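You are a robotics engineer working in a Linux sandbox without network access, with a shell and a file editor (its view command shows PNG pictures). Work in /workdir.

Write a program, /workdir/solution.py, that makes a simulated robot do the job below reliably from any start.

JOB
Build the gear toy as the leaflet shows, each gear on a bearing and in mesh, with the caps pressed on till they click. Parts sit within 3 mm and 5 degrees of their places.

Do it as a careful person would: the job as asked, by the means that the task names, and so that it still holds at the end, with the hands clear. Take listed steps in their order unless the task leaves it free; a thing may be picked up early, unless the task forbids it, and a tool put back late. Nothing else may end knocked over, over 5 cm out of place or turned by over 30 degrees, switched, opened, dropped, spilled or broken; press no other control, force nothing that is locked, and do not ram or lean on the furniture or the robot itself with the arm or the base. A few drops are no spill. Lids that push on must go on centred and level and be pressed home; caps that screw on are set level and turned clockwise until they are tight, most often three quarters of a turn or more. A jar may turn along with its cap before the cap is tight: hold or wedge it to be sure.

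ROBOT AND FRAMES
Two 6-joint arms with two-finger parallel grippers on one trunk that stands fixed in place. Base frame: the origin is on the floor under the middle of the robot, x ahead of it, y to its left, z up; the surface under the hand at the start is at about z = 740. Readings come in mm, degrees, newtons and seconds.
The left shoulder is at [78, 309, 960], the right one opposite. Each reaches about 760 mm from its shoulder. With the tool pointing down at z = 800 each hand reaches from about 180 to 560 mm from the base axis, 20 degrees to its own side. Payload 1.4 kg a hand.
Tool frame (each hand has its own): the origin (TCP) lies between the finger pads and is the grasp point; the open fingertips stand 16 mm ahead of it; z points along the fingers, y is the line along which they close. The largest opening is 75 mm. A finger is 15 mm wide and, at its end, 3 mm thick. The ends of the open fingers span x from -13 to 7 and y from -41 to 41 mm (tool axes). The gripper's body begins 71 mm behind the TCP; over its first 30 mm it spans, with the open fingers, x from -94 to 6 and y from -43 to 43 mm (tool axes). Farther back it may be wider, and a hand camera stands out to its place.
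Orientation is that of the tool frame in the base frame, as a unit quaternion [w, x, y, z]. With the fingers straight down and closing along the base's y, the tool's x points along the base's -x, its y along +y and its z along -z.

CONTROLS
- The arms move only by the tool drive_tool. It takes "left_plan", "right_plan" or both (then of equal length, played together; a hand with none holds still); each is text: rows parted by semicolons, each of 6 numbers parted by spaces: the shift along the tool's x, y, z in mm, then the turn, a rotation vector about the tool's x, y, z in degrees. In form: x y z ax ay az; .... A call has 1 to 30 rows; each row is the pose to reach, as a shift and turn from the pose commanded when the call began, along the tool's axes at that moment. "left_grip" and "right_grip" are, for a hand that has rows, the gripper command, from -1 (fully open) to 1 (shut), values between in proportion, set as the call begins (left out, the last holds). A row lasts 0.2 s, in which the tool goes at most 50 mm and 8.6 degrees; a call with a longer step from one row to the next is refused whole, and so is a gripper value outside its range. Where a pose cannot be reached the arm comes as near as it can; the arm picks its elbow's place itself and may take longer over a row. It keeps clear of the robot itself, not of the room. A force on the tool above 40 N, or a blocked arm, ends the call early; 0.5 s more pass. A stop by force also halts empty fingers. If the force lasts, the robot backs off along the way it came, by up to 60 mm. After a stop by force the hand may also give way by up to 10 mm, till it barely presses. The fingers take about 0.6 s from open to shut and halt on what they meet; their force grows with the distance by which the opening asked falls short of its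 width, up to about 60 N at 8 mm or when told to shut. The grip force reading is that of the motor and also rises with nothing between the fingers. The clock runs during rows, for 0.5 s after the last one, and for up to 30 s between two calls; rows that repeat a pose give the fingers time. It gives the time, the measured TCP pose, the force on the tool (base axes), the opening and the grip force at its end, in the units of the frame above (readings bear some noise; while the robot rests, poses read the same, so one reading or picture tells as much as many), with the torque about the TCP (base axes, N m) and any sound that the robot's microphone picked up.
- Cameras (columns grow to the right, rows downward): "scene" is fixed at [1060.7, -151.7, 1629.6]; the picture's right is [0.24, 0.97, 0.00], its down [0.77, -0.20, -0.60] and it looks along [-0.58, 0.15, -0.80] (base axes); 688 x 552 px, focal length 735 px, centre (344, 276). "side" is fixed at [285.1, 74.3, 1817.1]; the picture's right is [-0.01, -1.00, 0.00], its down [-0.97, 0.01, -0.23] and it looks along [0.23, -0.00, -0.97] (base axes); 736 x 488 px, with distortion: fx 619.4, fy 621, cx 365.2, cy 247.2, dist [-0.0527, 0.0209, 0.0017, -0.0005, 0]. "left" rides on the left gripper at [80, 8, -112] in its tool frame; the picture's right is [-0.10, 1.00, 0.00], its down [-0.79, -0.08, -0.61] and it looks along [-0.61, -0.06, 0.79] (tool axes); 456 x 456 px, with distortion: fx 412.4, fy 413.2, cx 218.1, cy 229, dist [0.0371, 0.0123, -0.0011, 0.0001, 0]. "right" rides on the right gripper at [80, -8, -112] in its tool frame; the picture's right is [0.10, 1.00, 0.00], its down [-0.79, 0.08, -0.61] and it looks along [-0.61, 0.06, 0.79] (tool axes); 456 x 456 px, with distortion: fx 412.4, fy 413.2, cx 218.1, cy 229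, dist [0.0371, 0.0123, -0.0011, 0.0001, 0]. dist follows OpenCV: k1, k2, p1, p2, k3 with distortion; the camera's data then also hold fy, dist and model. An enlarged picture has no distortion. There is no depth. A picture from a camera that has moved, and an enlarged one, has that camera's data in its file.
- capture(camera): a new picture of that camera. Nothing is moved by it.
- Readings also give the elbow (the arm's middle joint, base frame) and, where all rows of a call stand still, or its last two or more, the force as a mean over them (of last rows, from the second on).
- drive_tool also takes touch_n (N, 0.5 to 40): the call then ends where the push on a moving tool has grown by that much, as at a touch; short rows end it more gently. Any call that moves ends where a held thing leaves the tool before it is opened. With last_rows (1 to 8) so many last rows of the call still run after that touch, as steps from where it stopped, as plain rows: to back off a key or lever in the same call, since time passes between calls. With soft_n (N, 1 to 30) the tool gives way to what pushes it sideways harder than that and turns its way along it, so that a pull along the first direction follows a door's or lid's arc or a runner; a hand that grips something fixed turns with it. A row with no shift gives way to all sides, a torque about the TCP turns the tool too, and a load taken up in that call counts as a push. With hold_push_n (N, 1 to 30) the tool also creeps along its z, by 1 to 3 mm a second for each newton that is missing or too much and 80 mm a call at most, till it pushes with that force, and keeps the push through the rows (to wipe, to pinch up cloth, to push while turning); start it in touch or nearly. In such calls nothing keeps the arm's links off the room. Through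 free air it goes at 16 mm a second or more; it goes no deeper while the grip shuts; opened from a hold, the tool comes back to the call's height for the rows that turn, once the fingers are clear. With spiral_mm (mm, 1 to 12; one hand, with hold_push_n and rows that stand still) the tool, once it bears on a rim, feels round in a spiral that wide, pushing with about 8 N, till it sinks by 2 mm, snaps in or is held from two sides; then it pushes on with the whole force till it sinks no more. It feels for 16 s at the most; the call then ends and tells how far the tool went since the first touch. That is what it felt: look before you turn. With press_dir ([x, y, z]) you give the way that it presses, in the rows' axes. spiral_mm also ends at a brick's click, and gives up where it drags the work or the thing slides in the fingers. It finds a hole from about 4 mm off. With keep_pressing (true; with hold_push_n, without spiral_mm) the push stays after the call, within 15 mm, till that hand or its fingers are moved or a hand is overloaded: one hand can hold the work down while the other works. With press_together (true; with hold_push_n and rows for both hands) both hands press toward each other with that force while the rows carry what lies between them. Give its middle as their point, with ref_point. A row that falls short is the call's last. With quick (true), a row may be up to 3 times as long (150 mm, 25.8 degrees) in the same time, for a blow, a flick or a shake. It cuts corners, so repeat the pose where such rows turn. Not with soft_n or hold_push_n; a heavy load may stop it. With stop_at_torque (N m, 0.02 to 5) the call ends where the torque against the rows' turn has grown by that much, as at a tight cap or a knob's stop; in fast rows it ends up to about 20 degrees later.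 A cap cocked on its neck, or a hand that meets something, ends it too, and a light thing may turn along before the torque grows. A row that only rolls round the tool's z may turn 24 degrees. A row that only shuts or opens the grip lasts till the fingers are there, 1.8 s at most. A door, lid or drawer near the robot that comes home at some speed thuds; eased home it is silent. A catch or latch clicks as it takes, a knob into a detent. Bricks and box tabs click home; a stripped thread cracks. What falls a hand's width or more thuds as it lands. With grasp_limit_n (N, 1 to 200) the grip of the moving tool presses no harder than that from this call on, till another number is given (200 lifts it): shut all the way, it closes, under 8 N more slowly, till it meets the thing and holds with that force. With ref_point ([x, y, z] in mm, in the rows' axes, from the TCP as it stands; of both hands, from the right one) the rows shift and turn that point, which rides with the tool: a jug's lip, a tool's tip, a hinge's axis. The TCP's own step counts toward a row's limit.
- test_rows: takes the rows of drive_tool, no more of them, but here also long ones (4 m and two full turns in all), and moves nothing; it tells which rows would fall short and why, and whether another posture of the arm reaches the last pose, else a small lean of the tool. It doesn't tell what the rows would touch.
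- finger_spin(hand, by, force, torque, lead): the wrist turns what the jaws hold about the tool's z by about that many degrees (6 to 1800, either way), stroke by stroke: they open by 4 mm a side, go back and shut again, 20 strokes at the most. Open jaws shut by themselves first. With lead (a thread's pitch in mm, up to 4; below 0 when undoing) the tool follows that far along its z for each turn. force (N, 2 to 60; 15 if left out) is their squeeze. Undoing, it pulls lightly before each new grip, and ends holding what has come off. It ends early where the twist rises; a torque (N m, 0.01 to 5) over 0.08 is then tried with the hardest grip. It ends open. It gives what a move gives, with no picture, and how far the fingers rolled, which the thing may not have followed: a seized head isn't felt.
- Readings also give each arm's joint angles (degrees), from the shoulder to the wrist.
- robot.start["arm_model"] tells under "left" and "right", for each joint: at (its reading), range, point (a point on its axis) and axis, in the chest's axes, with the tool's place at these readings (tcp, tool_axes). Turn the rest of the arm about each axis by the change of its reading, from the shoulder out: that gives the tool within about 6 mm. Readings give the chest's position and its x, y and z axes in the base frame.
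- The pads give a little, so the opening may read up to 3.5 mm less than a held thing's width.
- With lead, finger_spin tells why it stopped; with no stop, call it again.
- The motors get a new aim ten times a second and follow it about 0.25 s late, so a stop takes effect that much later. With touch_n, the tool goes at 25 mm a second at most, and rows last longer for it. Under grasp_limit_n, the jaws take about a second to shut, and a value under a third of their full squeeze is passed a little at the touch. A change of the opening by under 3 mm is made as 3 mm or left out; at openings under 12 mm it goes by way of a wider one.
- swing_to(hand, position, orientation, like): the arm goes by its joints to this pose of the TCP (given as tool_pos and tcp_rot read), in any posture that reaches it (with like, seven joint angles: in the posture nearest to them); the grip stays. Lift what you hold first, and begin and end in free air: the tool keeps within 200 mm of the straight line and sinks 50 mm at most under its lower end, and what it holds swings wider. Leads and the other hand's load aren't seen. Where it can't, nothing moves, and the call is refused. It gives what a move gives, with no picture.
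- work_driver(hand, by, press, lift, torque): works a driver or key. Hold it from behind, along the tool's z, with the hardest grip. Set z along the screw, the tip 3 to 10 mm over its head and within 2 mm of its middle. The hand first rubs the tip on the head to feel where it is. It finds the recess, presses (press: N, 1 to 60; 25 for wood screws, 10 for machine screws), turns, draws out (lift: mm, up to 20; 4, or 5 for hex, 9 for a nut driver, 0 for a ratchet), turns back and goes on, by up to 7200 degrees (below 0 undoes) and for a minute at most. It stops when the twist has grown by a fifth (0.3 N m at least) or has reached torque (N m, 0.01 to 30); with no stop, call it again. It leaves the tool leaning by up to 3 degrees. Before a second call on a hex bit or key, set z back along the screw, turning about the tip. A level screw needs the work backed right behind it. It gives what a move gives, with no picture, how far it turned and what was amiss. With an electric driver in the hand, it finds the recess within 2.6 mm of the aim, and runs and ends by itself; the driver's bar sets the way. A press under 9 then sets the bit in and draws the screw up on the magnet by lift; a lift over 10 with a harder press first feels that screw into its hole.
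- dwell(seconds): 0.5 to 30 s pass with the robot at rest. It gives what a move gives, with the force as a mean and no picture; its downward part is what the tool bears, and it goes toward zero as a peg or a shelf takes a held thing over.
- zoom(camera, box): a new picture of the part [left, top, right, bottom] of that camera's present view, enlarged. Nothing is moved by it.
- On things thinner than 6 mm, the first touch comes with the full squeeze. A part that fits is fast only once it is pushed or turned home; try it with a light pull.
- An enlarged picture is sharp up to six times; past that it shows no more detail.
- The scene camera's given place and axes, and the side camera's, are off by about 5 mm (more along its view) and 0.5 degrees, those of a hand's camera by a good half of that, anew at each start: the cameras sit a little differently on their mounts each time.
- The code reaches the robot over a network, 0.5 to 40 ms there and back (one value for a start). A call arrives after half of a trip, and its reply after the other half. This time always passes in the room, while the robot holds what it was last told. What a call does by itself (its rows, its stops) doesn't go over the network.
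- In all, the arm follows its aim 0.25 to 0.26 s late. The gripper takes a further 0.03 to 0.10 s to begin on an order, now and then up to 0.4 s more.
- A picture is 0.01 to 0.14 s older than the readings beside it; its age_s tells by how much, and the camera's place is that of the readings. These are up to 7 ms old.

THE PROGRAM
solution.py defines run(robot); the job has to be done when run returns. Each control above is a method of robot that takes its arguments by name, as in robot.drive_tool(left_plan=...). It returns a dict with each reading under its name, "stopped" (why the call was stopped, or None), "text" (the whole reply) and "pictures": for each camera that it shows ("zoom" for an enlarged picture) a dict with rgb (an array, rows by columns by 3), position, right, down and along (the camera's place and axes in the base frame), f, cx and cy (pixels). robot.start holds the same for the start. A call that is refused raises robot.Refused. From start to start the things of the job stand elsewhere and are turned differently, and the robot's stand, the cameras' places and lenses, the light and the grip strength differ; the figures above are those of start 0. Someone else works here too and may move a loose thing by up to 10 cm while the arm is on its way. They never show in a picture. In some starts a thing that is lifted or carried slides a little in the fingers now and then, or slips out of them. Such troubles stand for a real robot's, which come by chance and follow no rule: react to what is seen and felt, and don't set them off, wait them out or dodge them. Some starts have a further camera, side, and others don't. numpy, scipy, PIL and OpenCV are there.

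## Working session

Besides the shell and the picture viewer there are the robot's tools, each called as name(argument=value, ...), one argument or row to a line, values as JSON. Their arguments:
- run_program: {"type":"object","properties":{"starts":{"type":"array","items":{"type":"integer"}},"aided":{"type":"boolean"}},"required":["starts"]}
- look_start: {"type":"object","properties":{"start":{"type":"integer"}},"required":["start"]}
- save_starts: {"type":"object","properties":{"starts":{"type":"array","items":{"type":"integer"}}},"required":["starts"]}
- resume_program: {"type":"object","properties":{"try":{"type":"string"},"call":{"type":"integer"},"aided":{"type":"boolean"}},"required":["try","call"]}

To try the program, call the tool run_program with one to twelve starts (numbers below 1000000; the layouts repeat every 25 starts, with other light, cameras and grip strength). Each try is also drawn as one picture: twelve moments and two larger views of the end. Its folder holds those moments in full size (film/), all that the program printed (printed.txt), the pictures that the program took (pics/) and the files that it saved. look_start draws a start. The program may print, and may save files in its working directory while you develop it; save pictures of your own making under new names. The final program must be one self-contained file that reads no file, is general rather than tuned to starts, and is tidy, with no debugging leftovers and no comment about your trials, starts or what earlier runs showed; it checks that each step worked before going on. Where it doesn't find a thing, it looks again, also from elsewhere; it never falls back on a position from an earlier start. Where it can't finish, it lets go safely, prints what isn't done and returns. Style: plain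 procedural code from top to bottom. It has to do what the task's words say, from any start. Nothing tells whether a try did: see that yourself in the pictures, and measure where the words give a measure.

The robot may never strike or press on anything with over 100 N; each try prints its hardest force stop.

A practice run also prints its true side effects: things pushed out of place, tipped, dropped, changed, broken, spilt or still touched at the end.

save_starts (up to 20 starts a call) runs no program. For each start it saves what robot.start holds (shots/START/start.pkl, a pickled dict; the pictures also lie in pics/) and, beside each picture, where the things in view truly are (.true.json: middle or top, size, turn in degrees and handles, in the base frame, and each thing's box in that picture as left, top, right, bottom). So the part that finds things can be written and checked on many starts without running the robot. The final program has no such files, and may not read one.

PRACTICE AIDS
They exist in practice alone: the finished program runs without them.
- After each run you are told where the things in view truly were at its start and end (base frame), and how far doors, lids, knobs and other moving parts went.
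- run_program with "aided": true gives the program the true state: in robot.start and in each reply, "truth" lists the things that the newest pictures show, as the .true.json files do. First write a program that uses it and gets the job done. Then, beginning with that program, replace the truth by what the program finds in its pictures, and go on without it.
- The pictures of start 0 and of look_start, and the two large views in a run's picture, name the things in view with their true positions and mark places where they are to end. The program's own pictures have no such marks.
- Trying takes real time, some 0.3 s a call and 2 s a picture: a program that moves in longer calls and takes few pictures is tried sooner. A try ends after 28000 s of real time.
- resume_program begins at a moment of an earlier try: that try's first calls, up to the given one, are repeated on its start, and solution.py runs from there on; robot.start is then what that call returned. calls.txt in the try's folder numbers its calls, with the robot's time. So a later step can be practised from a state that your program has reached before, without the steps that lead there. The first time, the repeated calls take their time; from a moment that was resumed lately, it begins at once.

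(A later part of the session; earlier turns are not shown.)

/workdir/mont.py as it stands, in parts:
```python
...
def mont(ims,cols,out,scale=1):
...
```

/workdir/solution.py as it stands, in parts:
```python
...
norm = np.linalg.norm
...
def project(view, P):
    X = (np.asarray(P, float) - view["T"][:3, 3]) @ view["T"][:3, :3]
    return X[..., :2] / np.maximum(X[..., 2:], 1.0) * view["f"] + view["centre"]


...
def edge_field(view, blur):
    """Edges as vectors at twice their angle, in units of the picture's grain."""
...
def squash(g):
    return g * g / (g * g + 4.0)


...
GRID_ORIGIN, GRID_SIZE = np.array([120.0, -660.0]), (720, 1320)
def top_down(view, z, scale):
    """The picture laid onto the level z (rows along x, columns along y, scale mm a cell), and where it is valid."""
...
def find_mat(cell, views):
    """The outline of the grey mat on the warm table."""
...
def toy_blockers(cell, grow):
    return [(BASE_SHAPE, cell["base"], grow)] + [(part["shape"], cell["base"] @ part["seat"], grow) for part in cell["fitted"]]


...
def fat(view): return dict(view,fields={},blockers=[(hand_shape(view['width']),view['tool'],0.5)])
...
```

```bash
cd /workdir && cat src/d_vision.py src/e_motion.py
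```

```text
# ---------------------------------------------------------------- fitting shapes to the edges in pictures

def project(view, P):
    X = (np.asarray(P, float) - view["T"][:3, 3]) @ view["T"][:3, :3]
    return X[..., :2] / np.maximum(X[..., 2:], 1.0) * view["f"] + view["centre"]


def ray(view, uv):
    d = (np.asarray(uv, float) - view["centre"]) / view["f"]
    return unit(np.concatenate([d, np.ones(d.shape[:-1] + (1,))], -1) @ view["T"][:3, :3].T)


def on_level(view, P, z):
    """The point at height z that lies on the line of sight through P."""
    eye = view["T"][:3, 3]
    return eye + (P - eye) * (z - eye[2]) / (P[2] - eye[2])


def lookup(image, uv):
    return cv2.remap(image, uv.astype(np.float32), None, cv2.INTER_LINEAR, borderMode=cv2.BORDER_CONSTANT)


def edge_field(view, blur):
    """Edges as vectors at twice their angle, in units of the picture's grain."""
    if blur not in view["fields"]:
        lab = cv2.GaussianBlur(cv2.cvtColor(view["rgb"].astype(np.float32) / 255, cv2.COLOR_RGB2Lab), (0, 0), blur)
        gx, gy = cv2.Sobel(lab, cv2.CV_32F, 1, 0, scale=1 / 8), cv2.Sobel(lab, cv2.CV_32F, 0, 1, scale=1 / 8)
        c, s = (cv2.transform(a, np.float32([[1, 0.6, 0.6]])) for a in (gx * gx - gy * gy, 2 * gx * gy))
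        size = np.sqrt(np.hypot(c, s)) + 1e-6
        grain = max(2 * float(np.percentile(size[::3, ::3], 30)), 0.5 / blur)
        view["fields"][blur] = np.dstack([c, s]) / (size * grain)[..., None]
    return view["fields"][blur]


def doubled(normal):
    return np.c_[normal[:, 0] ** 2 - normal[:, 1] ** 2, 2 * normal[:, 0] * normal[:, 1]]


def strength(view, blur, uv, normal, steps):
    """The strength of edges that run across the normals, at the given steps along them."""
    v = lookup(edge_field(view, blur), uv[:, None] + steps[None, :, None] * normal[:, None])
    return np.maximum((v * doubled(normal)[:, None]).sum(2), 0) ** 2 / (np.hypot(v[..., 0], v[..., 1]) + 1e-6)


def squash(g):
    return g * g / (g * g + 4.0)


def edge_points(shape, eye, spacing):
    """Points on a shape's edges, with their directions and weights."""
    found, lines = [], list(shape.get("lines", ()))
    for x, y, r, z, weight in shape.get("rings", ()):
        n = int(np.clip(2 * np.pi * r / spacing, 10, 100))
        a = (np.arange(n) + 0.5) * 2 * np.pi / n
        found.append(np.stack(np.broadcast_arrays(x + r * np.cos(a), y + r * np.sin(a), z, -np.sin(a), np.cos(a), 0, weight), 1))
    for x, y, r, z0, z1, weight in shape.get("tubes", ()):
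        distance = np.hypot(eye[0] - x, eye[1] - y)
        if distance > 1.5 * r:
            for a in np.arctan2(eye[1] - y, eye[0] - x) + np.array([-1, 1]) * np.arccos(r / distance):
                lines.append((*((x + r * np.cos(a), y + r * np.sin(a), z) for z in (z0, z1)), weight))
    if lines:
        p, q, weight = (np.array(column, float) for column in zip(*lines))
        length = norm(q - p, axis=1)
        n = np.clip(length / spacing, 1, 60).astype(int)
        i = np.repeat(np.arange(len(n)), n)
        t = (np.arange(n.sum()) - (np.cumsum(n) - n)[i] + 0.5) / n[i]
        found.append(np.c_[p[i] + t[:, None] * (q - p)[i], unit(q - p)[i], (weight * np.minimum(1, length / spacing))[i]])
    return np.concatenate(found)


def hidden(shape, T, grow, P, eye):
    """Which of the points P the shape, placed at T and grown by a margin, hides from the eye."""
    P, eye = apply(inv(T), P), apply(inv(T), eye)
    D = np.where(np.abs(eye - P) < 1e-6, 1e-6, eye - P)
    blocked = np.zeros(len(P), bool)
    if "solids" in shape:
        x, y, r, z0, z1 = np.array(shape["solids"], float).T[:, :, None]
        u, v = P[:, 0] - x, P[:, 1] - y
        a, b = D[:, 0] ** 2 + D[:, 1] ** 2, u * D[:, 0] + v * D[:, 1]
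        root = np.sqrt(np.maximum(b * b - a * (u * u + v * v - (r + grow) ** 2), 0))
        t0, t1 = (z0 - grow - P[:, 2]) / D[:, 2], (z1 + grow - P[:, 2]) / D[:, 2]
        enter, leave = np.maximum((-b - root) / a, np.minimum(t0, t1)), np.minimum((-b + root) / a, np.maximum(t0, t1))
        blocked |= (np.maximum(enter, 0) < np.minimum(leave, 1)).any(0)
    for planes in shape.get("hulls", ()):
        slope = planes[:, :3] @ D.T + 1e-9
        t = (grow - planes[:, :3] @ P.T - planes[:, 3:]) / slope
        blocked |= np.where(slope < 0, t, 0).max(0) < np.where(slope > 0, t, 1).min(0).clip(None, 1)
    return blocked


def in_sight(view, P, others=()):
    eye, uv = view["T"][:3, 3], project(view, P)
    seen = ((P - eye) @ view["T"][:3, 2] > 20) & (uv > 3).all(1) & (uv < np.array(view["rgb"].shape[1::-1]) - 4).all(1)
    for other in (*view["blockers"], *others):
        seen[seen] = ~hidden(*other, P[seen], eye)
    return seen


def visible_edges(view, shape, T, others=()):
    eye = view["T"][:3, 3]
    edges = edge_points(shape, apply(inv(T), eye), 5.0 * max(norm(T[:3, 3] - eye), 60) / view["f"])
    P = apply(T, edges[:, :3])
    across = np.abs((edges[:, 3:6] @ T[:3, :3].T * unit(P - eye)).sum(1)) < 0.99
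    return edges[across & in_sight(view, P, [(shape, T, -0.12), *others])]


def edges_in_picture(view, T, edges):
    P = apply(T, edges[:, :3])
    uv = project(view, P)
    along = unit(project(view, P + 0.1 * edges[:, 3:6] @ T[:3, :3].T) - uv)
    return P, uv, np.c_[-along[:, 1], along[:, 0]]


def edge_score(view, T, edges):
    """The share of the edges that the picture bears out, 0 to 1."""
    if len(edges) < 8:
        return 0.0
    blur = view["blur"]
    g = strength(view, blur, *edges_in_picture(view, T, edges)[1:], blur * np.array([-0.8, 0, 0.8, -3.5, 3.5]))
    on, off = g[:, :3].max(1), g[:, 3:].mean(1)
    return float(np.average(squash(on) * np.clip(1.5 * (1 - off / (on + 1e-6)), 0, 1), weights=edges[:, 6]))


def best_shifts(view, shape, T, reach, others=(), count=2):
    """(score, pose) of the best matches when the shape is slid across the picture by up to reach mm."""
    edges, eye = visible_edges(view, shape, T, others), view["T"][:3, 3]
    if len(edges) < 12:
        return []
    if "coarse" not in view:
        field = cv2.resize(edge_field(view, 2.4), None, fx=0.5, fy=0.5, interpolation=cv2.INTER_AREA)
        size = norm(field, axis=2, keepdims=True) + 1e-6
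        view["coarse"] = field / size * squash(size)
    pad = int(np.clip(reach * view["f"] / norm(T[:3, 3] - eye) / 2, 2, 90))
    _, uv, normal = edges_in_picture(view, T, edges)
    ij = (uv / 2 + 0.25).astype(int)
    low, high = ij.min(0), ij.max(0) + 1
    template = np.zeros((high[1] - low[1], high[0] - low[0], 2), np.float32)
    np.add.at(template, (ij[:, 1] - low[1], ij[:, 0] - low[0]), doubled(normal) * edges[:, 6:] / edges[:, 6].sum())
    field = cv2.copyMakeBorder(view["coarse"], pad, pad, pad, pad, cv2.BORDER_CONSTANT)
    scores = cv2.matchTemplate(np.ascontiguousarray(field[low[1]:high[1] + 2 * pad, low[0]:high[0] + 2 * pad]), template, cv2.TM_CCORR)
    rows, cols = np.nonzero(scores == cv2.dilate(scores, np.ones((5, 5), np.uint8)))
    middle, found = project(view, T[:3, 3]), []
    for k in np.argsort(-scores[rows, cols])[:count]:
        R = turn_between(ray(view, middle), ray(view, middle + 2 * (np.array([cols[k], rows[k]]) - pad)))
        found.append((float(scores[rows[k], cols[k]]), pose(eye + R @ (T[:3, 3] - eye), T[:3, :3])))
    return found


def match_edges(view, T, edges, width):
    """For each edge point: the distance in pixels to the nearest edge seen, its weight, and its slope by the pose."""
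    P, uv, normal = edges_in_picture(view, T, edges)
    steps = np.arange(-np.ceil(width) - 1, np.ceil(width) + 1.5)
    g = strength(view, view["blur"] if width < 5 else 1.6, uv, normal, steps)
    before, here, after = g[:, :-2], g[:, 1:-1], g[:, 2:]
    merit = ((here >= before) & (here > after)) * np.sqrt(here) * squash(here) * np.exp(-2 * (steps[1:-1] / width) ** 2)
    best = np.arange(len(g)), merit.argmax(1)
    before, here, after, found = before[best], here[best], after[best], merit[best] > 0
    miss = steps[1:-1][best[1]] + 0.5 * (before - after) / np.minimum(before - 2 * here + after, -1e-6)
    X = (P - view["T"][:3, 3]) @ view["T"][:3, :3]
    slope = np.c_[normal, -(normal * X[:, :2]).sum(1) / X[:, 2]] * (view["f"] / X[:, 2:]) @ view["T"][:3, :3].T
    return miss * found, edges[:, 6] * squash(here) * found, np.c_[slope, np.radians(np.cross(P - T[:3, 3], slope))]


def refine(views, shape, T, prior, sigma, others=(), widths=(10, 7, 5, 3, 2.5, 2)):
    """Pulls the pose T onto the edges, held to the pose prior within sigma. Returns pose, score and information."""
    info = held = np.diag(1 / np.square(sigma, dtype=float))
    for width in widths:
        edges = [visible_edges(view, shape, T, others) for view in views]
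        matches = [match_edges(view, T, e, width) for view, e in zip(views, edges) if len(e) >= 8]
        if not matches:
            return T, 0.0, held
        miss, weight, slope = (np.concatenate(column) for column in zip(*matches))
        step = np.zeros(6)
        for scale in (width / 2, width / 3, width / 4, width / 4):
            robust = weight / (1 + ((miss - slope @ step) / scale) ** 2) ** 2 / max(width / 2, 1) ** 2
            info = slope.T @ (slope * robust[:, None]) + held
            step = np.linalg.solve(info, slope.T @ (robust * miss) + held @ offset(prior, T))
        T = nudged(T, step)
    return T, float(np.average([edge_score(v, T, e) for v, e in zip(views, edges)], weights=[len(e) + 1e-6 for e in edges])), info


def search(view, shape, guesses, reach, sigma, others=(), tries=3, widths=(10, 7, 5, 3, 2.5, 2)):
    """The best fit that starts from any of the guessed poses, each slid by up to reach mm."""
    starts = sorted((s for T in guesses for s in best_shifts(view, shape, T, reach, others, max(1, tries // len(guesses)))), key=lambda s: -s[0])
    fits = [refine([view], shape, T, T, sigma, others, widths) for _, T in starts[:tries]]
    return max(fits, key=lambda fit: fit[1], default=(guesses[0], 0.0, np.eye(6)))


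# ---------------------------------------------------------------- moving the arms and taking pictures

TRAVEL_HEIGHT = 185.0


class Trouble(Exception):
    """A step did not work out."""


def camera_pose(picture):
    axes = np.array([picture["right"], picture["down"], picture["along"]], float).T
    return pose(picture["position"], Rotation.from_matrix(axes).as_matrix())


def take_readings(arm, reply):
    hand = arm["hand"]
    arm["read"] = pose(reply[hand + "_tool_pos"], Rotation.from_quat(np.roll(reply[hand + "_tcp_rot"], -1)).as_matrix())
    arm["tool"] = truly(arm, arm["read"])
    arm["width"], arm["force"] = reply[hand + "_grip_width"], np.array(reply[hand + "_force"], float)
    return reply


def set_up_arm(robot, hand):
    arm = arm_from_model(robot.start, hand)
    picture = robot.start["pictures"][hand]
    arm.update(robot=robot, side=np.sign(arm["foot"][1]), error=np.zeros(9), trim=np.zeros(6), held=None,
               lens=dict(f=picture["f"], centre=np.array([picture["cx"], picture["cy"]]), size=np.array(picture["rgb"].shape[1::-1])))
    take_readings(arm, robot.start)
    arm["aim"] = arm["read"]
    arm["mount"] = arm["finger_mount"] = arm["given_mount"] = inv(arm["read"]) @ camera_pose(picture)
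    return arm


def rest(arm):
    return take_readings(arm, arm["robot"].dwell(seconds=0.5))


def swing(arm, T):
    """A free move by the joints."""
    aim = as_read(arm, T)
    try:
        reply = arm["robot"].swing_to(hand=arm["hand"], position=aim[:3, 3].tolist(),
                                      orientation=np.roll(Rotation.from_matrix(aim[:3, :3]).as_quat(), 1).tolist())
    except arm["robot"].Refused as refusal:
        raise Trouble("the %s arm cannot swing there (%s)" % (arm["hand"], refusal))
    take_readings(arm, reply)
    arm["aim"], arm["trim"] = arm["read"] if reply["stopped"] else aim, np.zeros(6)
    if reply["stopped"]:
        raise Trouble("the %s arm was stopped: %s" % (arm["hand"], reply["stopped"]))
    rest(arm)


def drive(arm, aims, speed, **options):
    """Sends the arm's aim along straight lines through the given poses (as read), at speed mm/s."""
    rows, last = [], arm["aim"]
    for aim in aims:
        step = offset(aim, last)
        count = int(np.ceil(max(norm(step[:3]) / (0.2 * speed), norm(step[3:]) / min(7, 0.1 * speed), 1)))
        rows += [nudged(last, step * k / count) for k in range(1, count + 1)]
        last = aim
    for first in range(0, len(rows), 30):
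        moves = inv(arm["aim"]) @ np.array(rows[first:first + 30])
        plan = ";".join(" ".join("%.3f" % v for v in row) for row in offset(moves, np.eye(4)))
        reply = take_readings(arm, arm["robot"].drive_tool(**{arm["hand"] + "_plan": plan}, **options))
        arm["aim"] = arm["read"] if reply["stopped"] else arm["aim"] @ moves[-1]
        if reply["stopped"]:
            break
    return reply


def move(arm, path, speed=120.0, within=np.inf, **options):
    """Moves the tool through true poses in free air; the last is trimmed till the readings put it within so many mm."""
    aims = as_read(arm, np.array(path, float).reshape(-1, 4, 4))
    for _ in range(6):
        reply = drive(arm, [nudged(aim, arm["trim"]) for aim in aims], speed, **options)
        if reply["stopped"]:
            raise Trouble("the %s arm was stopped: %s" % (arm["hand"], reply["stopped"]))
        aims, miss = aims[-1:], offset(aims[-1], arm["read"])
        arm["trim"] = np.clip(arm["trim"] + 0.6 * miss, [-5] * 3 + [-1] * 3, [5] * 3 + [1] * 3)
        if norm(miss[:3] * (1, 1, 0.6)) < within:
            break


def grip_option(arm, width):
    return {arm["hand"] + "_grip": float(np.clip(1 - width / 37.5, -1, 1))}


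def set_fingers(arm, width, **options):
    return drive(arm, [arm["aim"]], 50, **grip_option(arm, width), **options)


def place_view(arm, view):
    """Gives a picture its true camera pose, and the hand as something that blocks its sight."""
    view["tool"] = truly(arm, view["read"])
    view["T"], view["blockers"] = view["tool"] @ arm["mount"], [(hand_shape(view["width"]), view["tool"], 0.5)]
    return view


def picture(arm, middle=None, half=0.0):
    """The hand camera's whole view, or the part within half mm of the point middle, enlarged."""
    lens = arm["lens"]
    corners = np.r_[0, 0, lens["size"]]
    if middle is not None:
        camera = dict(lens, T=arm["tool"] @ arm["mount"])
        side = np.clip(half * lens["f"] / norm(middle - camera["T"][:3, 3]), lens["size"][0] / 12, lens["size"].min() / 2)
        uv = np.clip(project(camera, middle), side, lens["size"] - side)
        corners = np.r_[uv - side, uv + side]
    shot = arm["robot"].zoom(camera=arm["hand"], box=[int(v) for v in corners])["pictures"]["zoom"]
    return place_view(arm, dict(rgb=np.ascontiguousarray(shot["rgb"]), f=float(shot["f"]), centre=np.array([shot["cx"], shot["cy"]]) - 0.5,
                                read=camera_pose(shot) @ inv(arm["given_mount"]), width=arm["width"], fields={}, blur=0.9))


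def park(cell, arm):
    swing(arm, pose(arm["foot"] * (1, 1, 0) + (200, arm["side"] * 130, cell["table"] + 250), facing(0, 0)))
```

```bash
cd /workdir && cat src/f_calibrate.py src/g_survey.py devlib.py
```

```text
# ---------------------------------------------------------------- finding the base and calibrating on it

GRID_ORIGIN, GRID_SIZE = np.array([120.0, -660.0]), (720, 1320)


def top_down(view, z, scale):
    """The picture laid onto the level z (rows along x, columns along y, scale mm a cell), and where it is valid."""
    x, y = (GRID_ORIGIN[k] + np.arange(0, GRID_SIZE[k], scale) for k in (0, 1))
    P = np.stack(np.broadcast_arrays(x[:, None], y[None, :], z), -1)
    coarse = P[::4, ::4]
    valid = in_sight(view, coarse.reshape(-1, 3)).reshape(coarse.shape[:2]).astype(np.uint8)
    valid = cv2.erode(valid, np.ones((2, 2), np.uint8), anchor=(0, 0)).repeat(4, 0).repeat(4, 1)[:len(x), :len(y)]
    return lookup(view["rgb"], project(view, P)), valid > 0


def guess_base(view, z):
    """Poses at which the dark plate could lie in this picture."""
    image, valid = top_down(view, z + PLATE_TOP, 4)
    grey = image.max(2).astype(np.float32)
    dark = np.where(grey < 0.5 * np.percentile(grey[valid], 70), 1.0, -1.0).astype(np.float32) * valid
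    found = []
    for yaw in range(0, 180, 6):
        outline = PLATE @ euler("Z", yaw)[:2, :2].T
        template = np.zeros((81, 81), np.float32)
        for grow, value in ((1.25, -1), (1.0, 1)):
            cv2.fillConvexPoly(template, np.int32(np.round(40 + outline[:, ::-1] * grow / 4)), value)
        fit = cv2.filter2D(dark, -1, template, borderType=cv2.BORDER_CONSTANT) - cv2.filter2D(np.maximum(-dark, 0), -1, np.abs(template), borderType=cv2.BORDER_CONSTANT)
        _, score, _, (col, row) = cv2.minMaxLoc(fit)
        found.append((score, yaw, np.r_[GRID_ORIGIN + 4 * np.array([row, col]), z]))
    return [pose(p, euler("Z", yaw + flip)) for _, yaw, p in sorted(found, key=lambda f: -f[0])[:3] for flip in (0, 180)]


def fit_base_from_afar(view, guesses, reach):
    return search(view, BASE_SHAPE, guesses, reach, (25, 25, 25, 5, 5, 5), tries=6, widths=(16, 12, 10, 7, 5, 3, 2.5, 2))


def find_base(cell, arm):
    """Looks over the middle of the table, from several places if need be. Returns the view and the fit."""
    for x, y in ((330, 60), (330, -60), (330, 180), (400, 0), (260, 0), (330, 320)):
        swing(arm, pose((x, arm["side"] * y, cell["table"] + 260), facing(0, 5)))
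        view = picture(arm)
        fit = fit_base_from_afar(view, guess_base(view, cell["table"] + MAT_THICKNESS), 20)
        if fit[1] > 0.5 and len(visible_edges(view, BASE_SHAPE, fit[0])) > 120:
            return view, fit
    raise Trouble("the toy's base is not to be seen")


def fit_mount(arm, views):
    """Moves the camera on its mount till the fingers appear where the pictures show them."""
    rgb = np.mean([view["rgb"] for view in views], 0).astype(np.uint8)
    view = dict(views[0], rgb=rgb, T=arm["given_mount"], blockers=[], fields={})
    view.pop("coarse", None)
    T, score, _ = search(view, finger_outline(view["width"]), [np.eye(4)], 9, (10, 10, 10, 0.01, 0.01, 0.01))
    if score > 0.6:
        arm["finger_mount"] = shifted(arm["given_mount"], -T[:3, 3])
    return score > 0.6


def fit_joint_errors(cell, sightings):
    """Finds the offsets of the joints with which all sightings put the base at one level place."""
    arms, start = list(cell["arms"].values()), cell["base"]

    def unpack(x):
        for arm, values in zip(arms, x[4:].reshape(2, 12)):
            arm["error"], arm["mount"] = values[:9], pose(R=turn(values[9:])) @ arm["finger_mount"]
        return pose(start[:3, 3] + x[:3], euler("Z", heading(start[:3, 0]) + x[3]))

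    def misses(x):
        base = unpack(x)
        rows = [weight @ offset(truly(arm, read) @ arm["mount"] @ seen, base) for arm, read, seen, weight in sightings]
        return np.r_[np.concatenate(rows), x[4:] / np.tile([1, 1.5, 2, 4, 4, 4, 15, 15, 15, 0.3, 0.3, 0.3], 2), (base[2, 3] - cell["table"] - MAT_THICKNESS) / 6]

    cell["base"] = unpack(least_squares(misses, np.r_[np.zeros(4), arms[0]["error"], np.zeros(3), arms[1]["error"], np.zeros(3)], loss="soft_l1").x)


def calibration_poses(cell, arm, count):
    """Poses that look at the base from safe heights, as unlike each other in the joints as can be."""
    target = apply(cell["base"], (0, 0, 30))
    toward = heading(target - arm["foot"])
    yaw, pitch, roll, distance = (a.ravel() for a in np.meshgrid(toward + np.arange(-75, 76, 15), np.arange(-10, 46, 5), (-30, 0, 30), (280, 340, 400)))
    R = facing(yaw, pitch, roll)
    poses = pose(target - (R @ (arm["mount"] @ np.r_[0, -0.22, 0.97, 0])[:3]) * distance[:, None] - R @ arm["mount"][:3, 3], R)
    q, margin = inverse(arm, poses)[0], reach_margin(arm, poses)
    lowest = apply(poses, hand_points(75))[..., 2].min(1)
    good = (margin > 6) & (lowest > cell["table"] + 165) & (poses[:, 1, 3] * arm["side"] > -90) & (poses[:, 0, 3] > 260) & (poses[:, 0, 3] < 620)
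    q, poses, chosen = q[good], poses[good], [inverse(arm, arm["tool"])[0]]
    for _ in range(count):
        k = norm(q[:, None] - np.array(chosen), axis=2).min(1).argmax()
        chosen.append(q[k])
    tour = [chosen.pop(0)]
    while chosen:
        tour.append(chosen.pop(int(norm(np.array(chosen) - tour[-1], axis=1).argmin())))
    return forward(arm, np.array(tour[1:]))


def calibrate(cell):
    """Learns how each hand's camera sits and how far the joints' readings are off."""
    sightings = []
    for arm in cell["arms"].values():
        park(cell, arm)
    for arm in cell["arms"].values():
        view, fit = find_base(cell, arm)
        cell.setdefault("base", fit[0])
        views, count = [], 0
        for T in [*calibration_poses(cell, arm, 7), None]:
            views.append(view)
            mounted = fit_mount(arm, views)
            if fit[1] > 0.45:
                spread = inv(fit[2]) + np.diag([1.0, 1.0, 1.0, 0.25, 0.25, 0.25]) ** 2
                sightings.append((arm, view["read"], inv(view["T"]) @ fit[0], np.linalg.cholesky(inv(spread)).T))
                fit_joint_errors(cell, sightings)
                count += 1
            if T is not None:
                swing(arm, T)
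                view = picture(arm)
                fit = fit_base_from_afar(view, [cell["base"]], 30)
        if count < 4 or not mounted:
            raise Trouble("the %s hand's camera could not be calibrated" % arm["hand"])
        park(cell, arm)
    cell["table"] = cell["base"][2, 3] - MAT_THICKNESS


# ---------------------------------------------------------------- finding the mat and the loose parts

MAT_SIZE = np.array([300.0, 740.0])
HUES = np.array([357.0, 18.0, 46.0, 138.0, 220.0])


def cells(P, scale):
    """Grid cells (column, row) of points."""
    return np.int32(np.round((np.asarray(P)[..., :2] - GRID_ORIGIN)[..., ::-1] / scale))


def corners_of(size):
    return np.array([(1, 1), (-1, 1), (-1, -1), (1, -1)]) * size / 2


def find_mat(cell, views):
    """The outline of the grey mat on the warm table."""
    votes = 0
    for view in views:
        image, valid = top_down(view, cell["table"] + MAT_THICKNESS, 2)
        red, blue = image[..., 0] + 1.0, image[..., 2] + 1.0
        warmth = (red - blue) / (red + blue)
        valid &= image.max(2) > 70
        low, high = np.percentile(warmth[valid], (15, 85))
        votes = votes + valid * np.sign(low + 0.4 * (high - low) - warmth) * (high - low > 0.06)
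    votes, found = np.clip(votes, -1, 1).astype(np.float32), []
    for yaw in np.arange(-6, 6.1, 0.5):
        template = np.zeros((261, 441), np.float32)
        for grow, value in ((24, -1), (0, 1), (-24, 0.1)):
            outline = corners_of(MAT_SIZE + grow) @ euler("Z", yaw)[:2, :2].T
            cv2.fillConvexPoly(template, np.int32(np.round(16 * ((220, 130) + outline[:, ::-1] / 2))), value, shift=4)
        _, score, _, (col, row) = cv2.minMaxLoc(cv2.filter2D(votes, -1, template, borderType=cv2.BORDER_CONSTANT))
        found.append((score, yaw, row, col))
    _, yaw, row, col = max(found)
    cell["mat"] = pose(np.r_[GRID_ORIGIN + (2 * row, 2 * col), cell["table"] + MAT_THICKNESS], euler("Z", yaw))


def colour_classes(rgb):
    """For each pixel the number of the toy colour nearest in hue, or -1 where it is pale or dark."""
    hue, saturation, value = np.moveaxis(cv2.cvtColor(np.float32(rgb) / 255, cv2.COLOR_RGB2HSV), -1, 0)
    miss = np.abs(wrap(hue[..., None] - HUES))
    return np.where((saturation > 0.52) & (value > 0.15) & (miss.min(-1) < 30), miss.argmin(-1), -1)


def spots(cell, view):
    """Places (point, colour or None, area) where something stands out from the table and the mat."""
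    level = cell["table"] + 16
    image, valid = top_down(dict(view, blockers=view["blockers"] + toy_blockers(cell, 3.0)), level, 1)
    nearest = distance_transform_edt(~valid[::3, ::3], return_distances=False, return_indices=True)
    ground = cv2.medianBlur(image[::3, ::3][nearest[0], nearest[1]], 35)
    lab = [cv2.cvtColor(np.float32(a) / 255, cv2.COLOR_RGB2Lab) for a in (cv2.blur(image, (3, 3)), ground)]
    unlike = np.inf
    for grown in (np.roll(lab[1], step, (0, 1)) for step in ((0, 0), (3, 0), (-3, 0), (0, 3), (0, -3))):
        unlike = np.minimum(unlike, norm((lab[0] - grown.repeat(3, 0).repeat(3, 1)) * (0.7, 1, 1), axis=2))
    classes, found = colour_classes(image), []
    for k in range(-1, 5):
        mask = np.uint8(valid & (unlike > 6) if k < 0 else valid & (unlike > 14) & (classes == k))
        if k < 0:
            mask &= 1 - cv2.dilate(np.uint8((unlike > 25) & (classes >= 0) & (classes < 4)), np.ones((13, 13), np.uint8))
        mask = cv2.morphologyEx(cv2.morphologyEx(mask, cv2.MORPH_CLOSE, np.ones((3, 3), np.uint8)), cv2.MORPH_OPEN, np.ones((5, 5), np.uint8))
        _, _, stats, middles = cv2.connectedComponentsWithStats(mask)
        for area, (col, row) in zip(stats[1:, cv2.CC_STAT_AREA], middles[1:]):
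            P = np.r_[GRID_ORIGIN + (row, col), level]
            if 60 < area < (1200 if k < 0 else 5000) and apply(inv(cell["mat"]), P)[0] < MAT_SIZE[0] / 2 + 45:
                found.append((P, COLOURS[k] if k >= 0 else None, area))
    return found


def toy_blockers(cell, grow):
    return [(BASE_SHAPE, cell["base"], grow)] + [(part["shape"], cell["base"] @ part["seat"], grow) for part in cell["fitted"]]


# development helpers, exec'd after the sources
import os,pickle,time,sys
np.set_printoptions(precision=2,suppress=True,linewidth=190)
def draw(view,shape,T,others=(),im=None,col=(255,0,255),k=1.0):
    if im is None: im=cv2.resize(view['rgb'],None,fx=k,fy=k,interpolation=cv2.INTER_CUBIC)
    e=visible_edges(view,shape,T,others)
    for u in project(view,apply(T,e[:,:3])): cv2.circle(im,tuple(np.round((u+.5)*k-.5).astype(int).tolist()),1 if k>1.3 else 0,col,-1)
    return im
def slim(view): return {k:v for k,v in view.items() if k not in('fields','coarse','blockers')}
def fat(view): return dict(view,fields={},blockers=[(hand_shape(view['width']),view['tool'],0.5)])
LOG=[None]
def log(*a):
    if LOG[0] is None: LOG[0]=open('log.txt','w')
    print(*[round(x,2) if isinstance(x,float) else x for x in a],file=LOG[0],flush=True)
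```

View /workdir/start0/pics/000_scene.png

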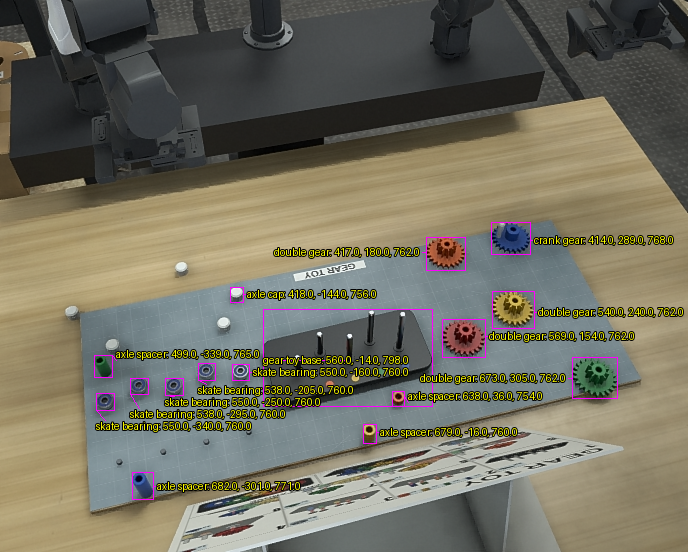

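```bash
cd /workdir && cat t16.py exp2.py mont.py; ls runs | tail -30; ls runs/010_start4; cat shots/0/pics/*scene.true.json | head -c 3000
```

```text
from solution import *
from mont import mont
ims=[]
for run in ('010_start4','010_start9'):
    cell,out,DD=pickle.load(open(f'runs/{run}/survey.pkl','rb'));cell['fitted']=[]
    V=[fat(v) for h,v in out];t=time.time();find_mat(cell,V);print(cell['mat'][:3,3],heading(cell['mat'][:3,0]),cell['base'][:3,3],time.time()-t)
    for v in V:
        t=time.time();S=spots(cell,v);im=v['rgb'].copy()
        O=apply(cell['mat'],np.c_[corners_of(MAT_SIZE),np.zeros(4)])
        for a,b in zip(O,np.roll(O,1,0)):
            for u in project(v,np.linspace(a,b,60)): cv2.circle(im,tuple(int(x) for x in u.round()),1,(255,0,255),-1)
        for P,c,area in S:
            u=tuple(int(x) for x in project(v,P));cv2.circle(im,u,14,(0,0,0) if c else (255,0,0),1);cv2.putText(im,f'{(c or "-")[0]}{area}',(u[0]+12,u[1]),0,.45,(0,0,0),1)
        ims.append(im[:400])
    print(time.time()-t)
mont(ims,4,'m1.png',1)
def run(robot):
    cell=dict(arms={h:set_up_arm(robot,h) for h in HANDS},table=740.0)
    for a in cell['arms'].values(): park(cell,a)
    a=cell['arms']['left'];t0=0
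    Q=[[-33,-38.7,29.6,98,-1.4,4.5],[-45,-72,82,60,16,0],[-33.3,-36.5,29,92.5,2.3,21],[-28,-44,40,98,1.4,27],[-55,-62,75,55,31,-35],[-36,-54,55,94,1.5,-2]]
    for mode in ('swing','drive'):
      for q in Q:
        T=forward(a,np.array(q,float))
        if mode=='swing': swing(a,T)
        else: drive(a,[T],150)
        out=[offset(a['read'],T)[:3].round(1)]
        for k in range(5):
            r=take_readings(a,robot.dwell(seconds=.5));out.append(offset(a['read'],T)[:3].round(1))
        log(mode,round(r['t']-t0-2.5,1),*out);t0=r['t']
    T=pose((450,200,880),facing(-15,20));swing(a,T)
    for d in [(0,0,-30),(0,0,-10),(1,0,0),(0,1,0),(0,0,-5),(-1,-1,0),(0,0,-5),(0,0,-5),(0,0,-5),(0,0,0),(0,0,0)]:
        T=shifted(T,d);drive(a,[T],60);out=[offset(a['read'],T)[:3].round(1)]
        for k in range(4):
            r=take_readings(a,robot.dwell(seconds=.5));out.append(offset(a['read'],T)[:3].round(1))
        log(d,*out)
import sys,pickle,numpy as np
from PIL import Image
def mont(ims,cols,out,scale=1):
    ims=[Image.fromarray(i) if isinstance(i,np.ndarray) else i for i in ims]
    if scale!=1: ims=[i.resize((int(i.width*scale),int(i.height*scale)),Image.LANCZOS) for i in ims]
    w=max(i.width for i in ims);h=max(i.height for i in ims)
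    rows=(len(ims)+cols-1)//cols
    M=Image.new('RGB',(w*cols,h*rows))
    for k,i in enumerate(ims): M.paste(i,((k%cols)*w,(k//cols)*h))
    M.save(out)
002_start0
003_start0
004_start0
004_start25
004_start50
005_start0
006_start0
007_start0
007_start25
009_start4
010_start4
010_start9
011_start4
calls.txt
film
film.png
log.txt
pics
printed.txt
solution.py
survey.pkl
{"time_s": 0.0, "things": [{"name": "gear toy base", "centre": [560.0, -14.0, 798.0], "size": [216.0, 96.0, 98.0], "yaw": 91.0, "tilt": 0, "foot_top_z": [749.0, 847.0], "box": [263, 309, 432, 406]}, {"name": "skate bearing", "centre": [550.0, -160.0, 760.0], "size": [22.0, 22.0, 7.0], "yaw": -90.0, "tilt": 0, "foot_top_z": [757.0, 764.0], "box": [232, 364, 249, 380]}, {"name": "double gear", "centre": [569.0, 154.0, 762.0], "size": [59.0, 59.0, 26.0], "yaw": 170.0, "tilt": 0, "foot_top_z": [749.0, 775.0], "box": [442, 319, 485, 357]}, {"name": "axle spacer", "centre": [638.0, 36.0, 754.0], "size": [16.0, 16.0, 11.0], "yaw": -97.0, "tilt": 0, "foot_top_z": [749.0, 760.0], "box": [392, 391, 404, 406]}, {"name": "skate bearing", "centre": [538.0, -205.0, 760.0], "size": [22.0, 22.0, 7.0], "yaw": -90.0, "tilt": 0, "foot_top_z": [757.0, 764.0], "box": [198, 363, 215, 380]}, {"name": "double gear", "centre": [417.0, 180.0, 762.0], "size": [59.0, 59.0, 26.0], "yaw": -9.0, "tilt": 0, "foot_top_z": [749.0, 775.0], "box": [426, 237, 465, 270]}, {"name": "axle spacer", "centre": [679.0, -16.0, 760.0], "size": [16.0, 16.0, 22.0], "yaw": -139.0, "tilt": 0, "foot_top_z": [749.0, 771.0], "box": [363, 424, 376, 443]}, {"name": "skate bearing", "centre": [550.0, -250.0, 760.0], "size": [22.0, 22.0, 7.0], "yaw": -90.0, "tilt": 0, "foot_top_z": [757.0, 764.0], "box": [165, 378, 183, 395]}, {"name": "double gear", "centre":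 [540.0, 240.0, 762.0], "size": [59.0, 59.0, 26.0], "yaw": -16.0, "tilt": 0, "foot_top_z": [749.0, 775.0], "box": [492, 291, 534, 328]}, {"name": "axle spacer", "centre": [499.0, -339.0, 765.0], "size": [16.0, 16.0, 33.0], "yaw": -53.0, "tilt": 0, "foot_top_z": [749.0, 782.0], "box": [94, 355, 112, 377]}, {"name": "skate bearing", "centre": [538.0, -295.0, 760.0], "size": [22.0, 22.0, 7.0], "yaw": -90.0, "tilt": 0, "foot_top_z": [757.0, 764.0], "box": [130, 378, 148, 394]}, {"name": "double gear", "centre": [673.0, 305.0, 762.0], "size": [59.0, 59.0, 26.0], "yaw": -134.0, "tilt": 0, "foot_top_z": [749.0, 775.0], "box": [572, 357, 617, 398]}, {"name": "axle spacer", "centre": [682.0, -301.0, 771.0], "size": [16.0, 16.0, 44.0], "yaw": 97.0, "tilt": 0, "foot_top_z": [749.0, 793.0], "box": [132, 472, 153, 499]}, {"name": "skate bearing", "centre": [550.0, -340.0, 760.0], "size": [22.0, 22.0, 7.0], "yaw": -90.0, "tilt": 0, "foot_top_z": [757.0, 764.0], "box": [96, 393, 114, 410]}, {"name": "crank gear", "centre": [414.0, 289.0, 768.0], "size": [59.0, 59.0, 38.0], "yaw": -106.0, "tilt": 0, "foot_top_z": [749.0, 787.0], "box": [491, 222, 530, 254]}, {"name": "axle cap", "centre": [418.0, -144.0, 756.0], "size": [18.0, 18.0, 14.0], "yaw": 6.0, "tilt": 0, "foot_top_z": [749.0, 763.0], "box": [230, 287, 243, 302]}]}
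```

```bash
cd /workdir && cat > t17.py <<'EOF'
from solution import *
from mont import mont
def ring_response(image, radii):
    field = edge_field(dict(rgb=image, fields={}), 0.9)
    size = norm(field, axis=2, keepdims=True) + 1e-6
    field = field / size * squash(size)
    u, v = np.meshgrid(*[np.arange(-14, 15.0)] * 2)
    r, a = np.hypot(u, v), 2 * np.arctan2(v, u)
    out=[]
    for radius in radii:
        ring = np.exp(-((r - radius) / 1.0) ** 2); ring/=ring.sum()
        out.append(sum(cv2.filter2D(field[..., k], -1, np.float32(ring * f(a))) for k, f in enumerate((np.cos, np.sin))))
    return np.max(out,0)
ims=[]
for run in ('010_start4','010_start9'):
    cell,out,DD=pickle.load(open(f'runs/{run}/survey.pkl','rb'));cell['fitted']=[]
    V=[fat(v) for h,v in out];find_mat(cell,V)
    for v in V[:3]:
        t=time.time();level=cell['table']+18
        image, valid = top_down(dict(v, blockers=v["blockers"] + toy_blockers(cell, 3.0)), level, 1)
        R=ring_response(image,(8.5,10.5))*valid
        im=v['rgb'].copy()
        rows,cols=np.nonzero((R==cv2.dilate(R,np.ones((17,17),np.uint8)))&(R>0.2))
        for r,c in zip(rows,cols):
            u=tuple(int(x) for x in project(v,np.r_[GRID_ORIGIN+(r,c),level]));cv2.circle(im,u,16,(255,0,0),1);cv2.putText(im,f'{R[r,c]*100:.0f}',(u[0]+14,u[1]),0,.45,(0,0,0),1)
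        ims.append(im[:400])
    print(time.time()-t)
mont(ims,3,'m1.png',1.2)
EOF
python3 t17.py
```

```text
0.1949903964996338
0.19231557846069336
```

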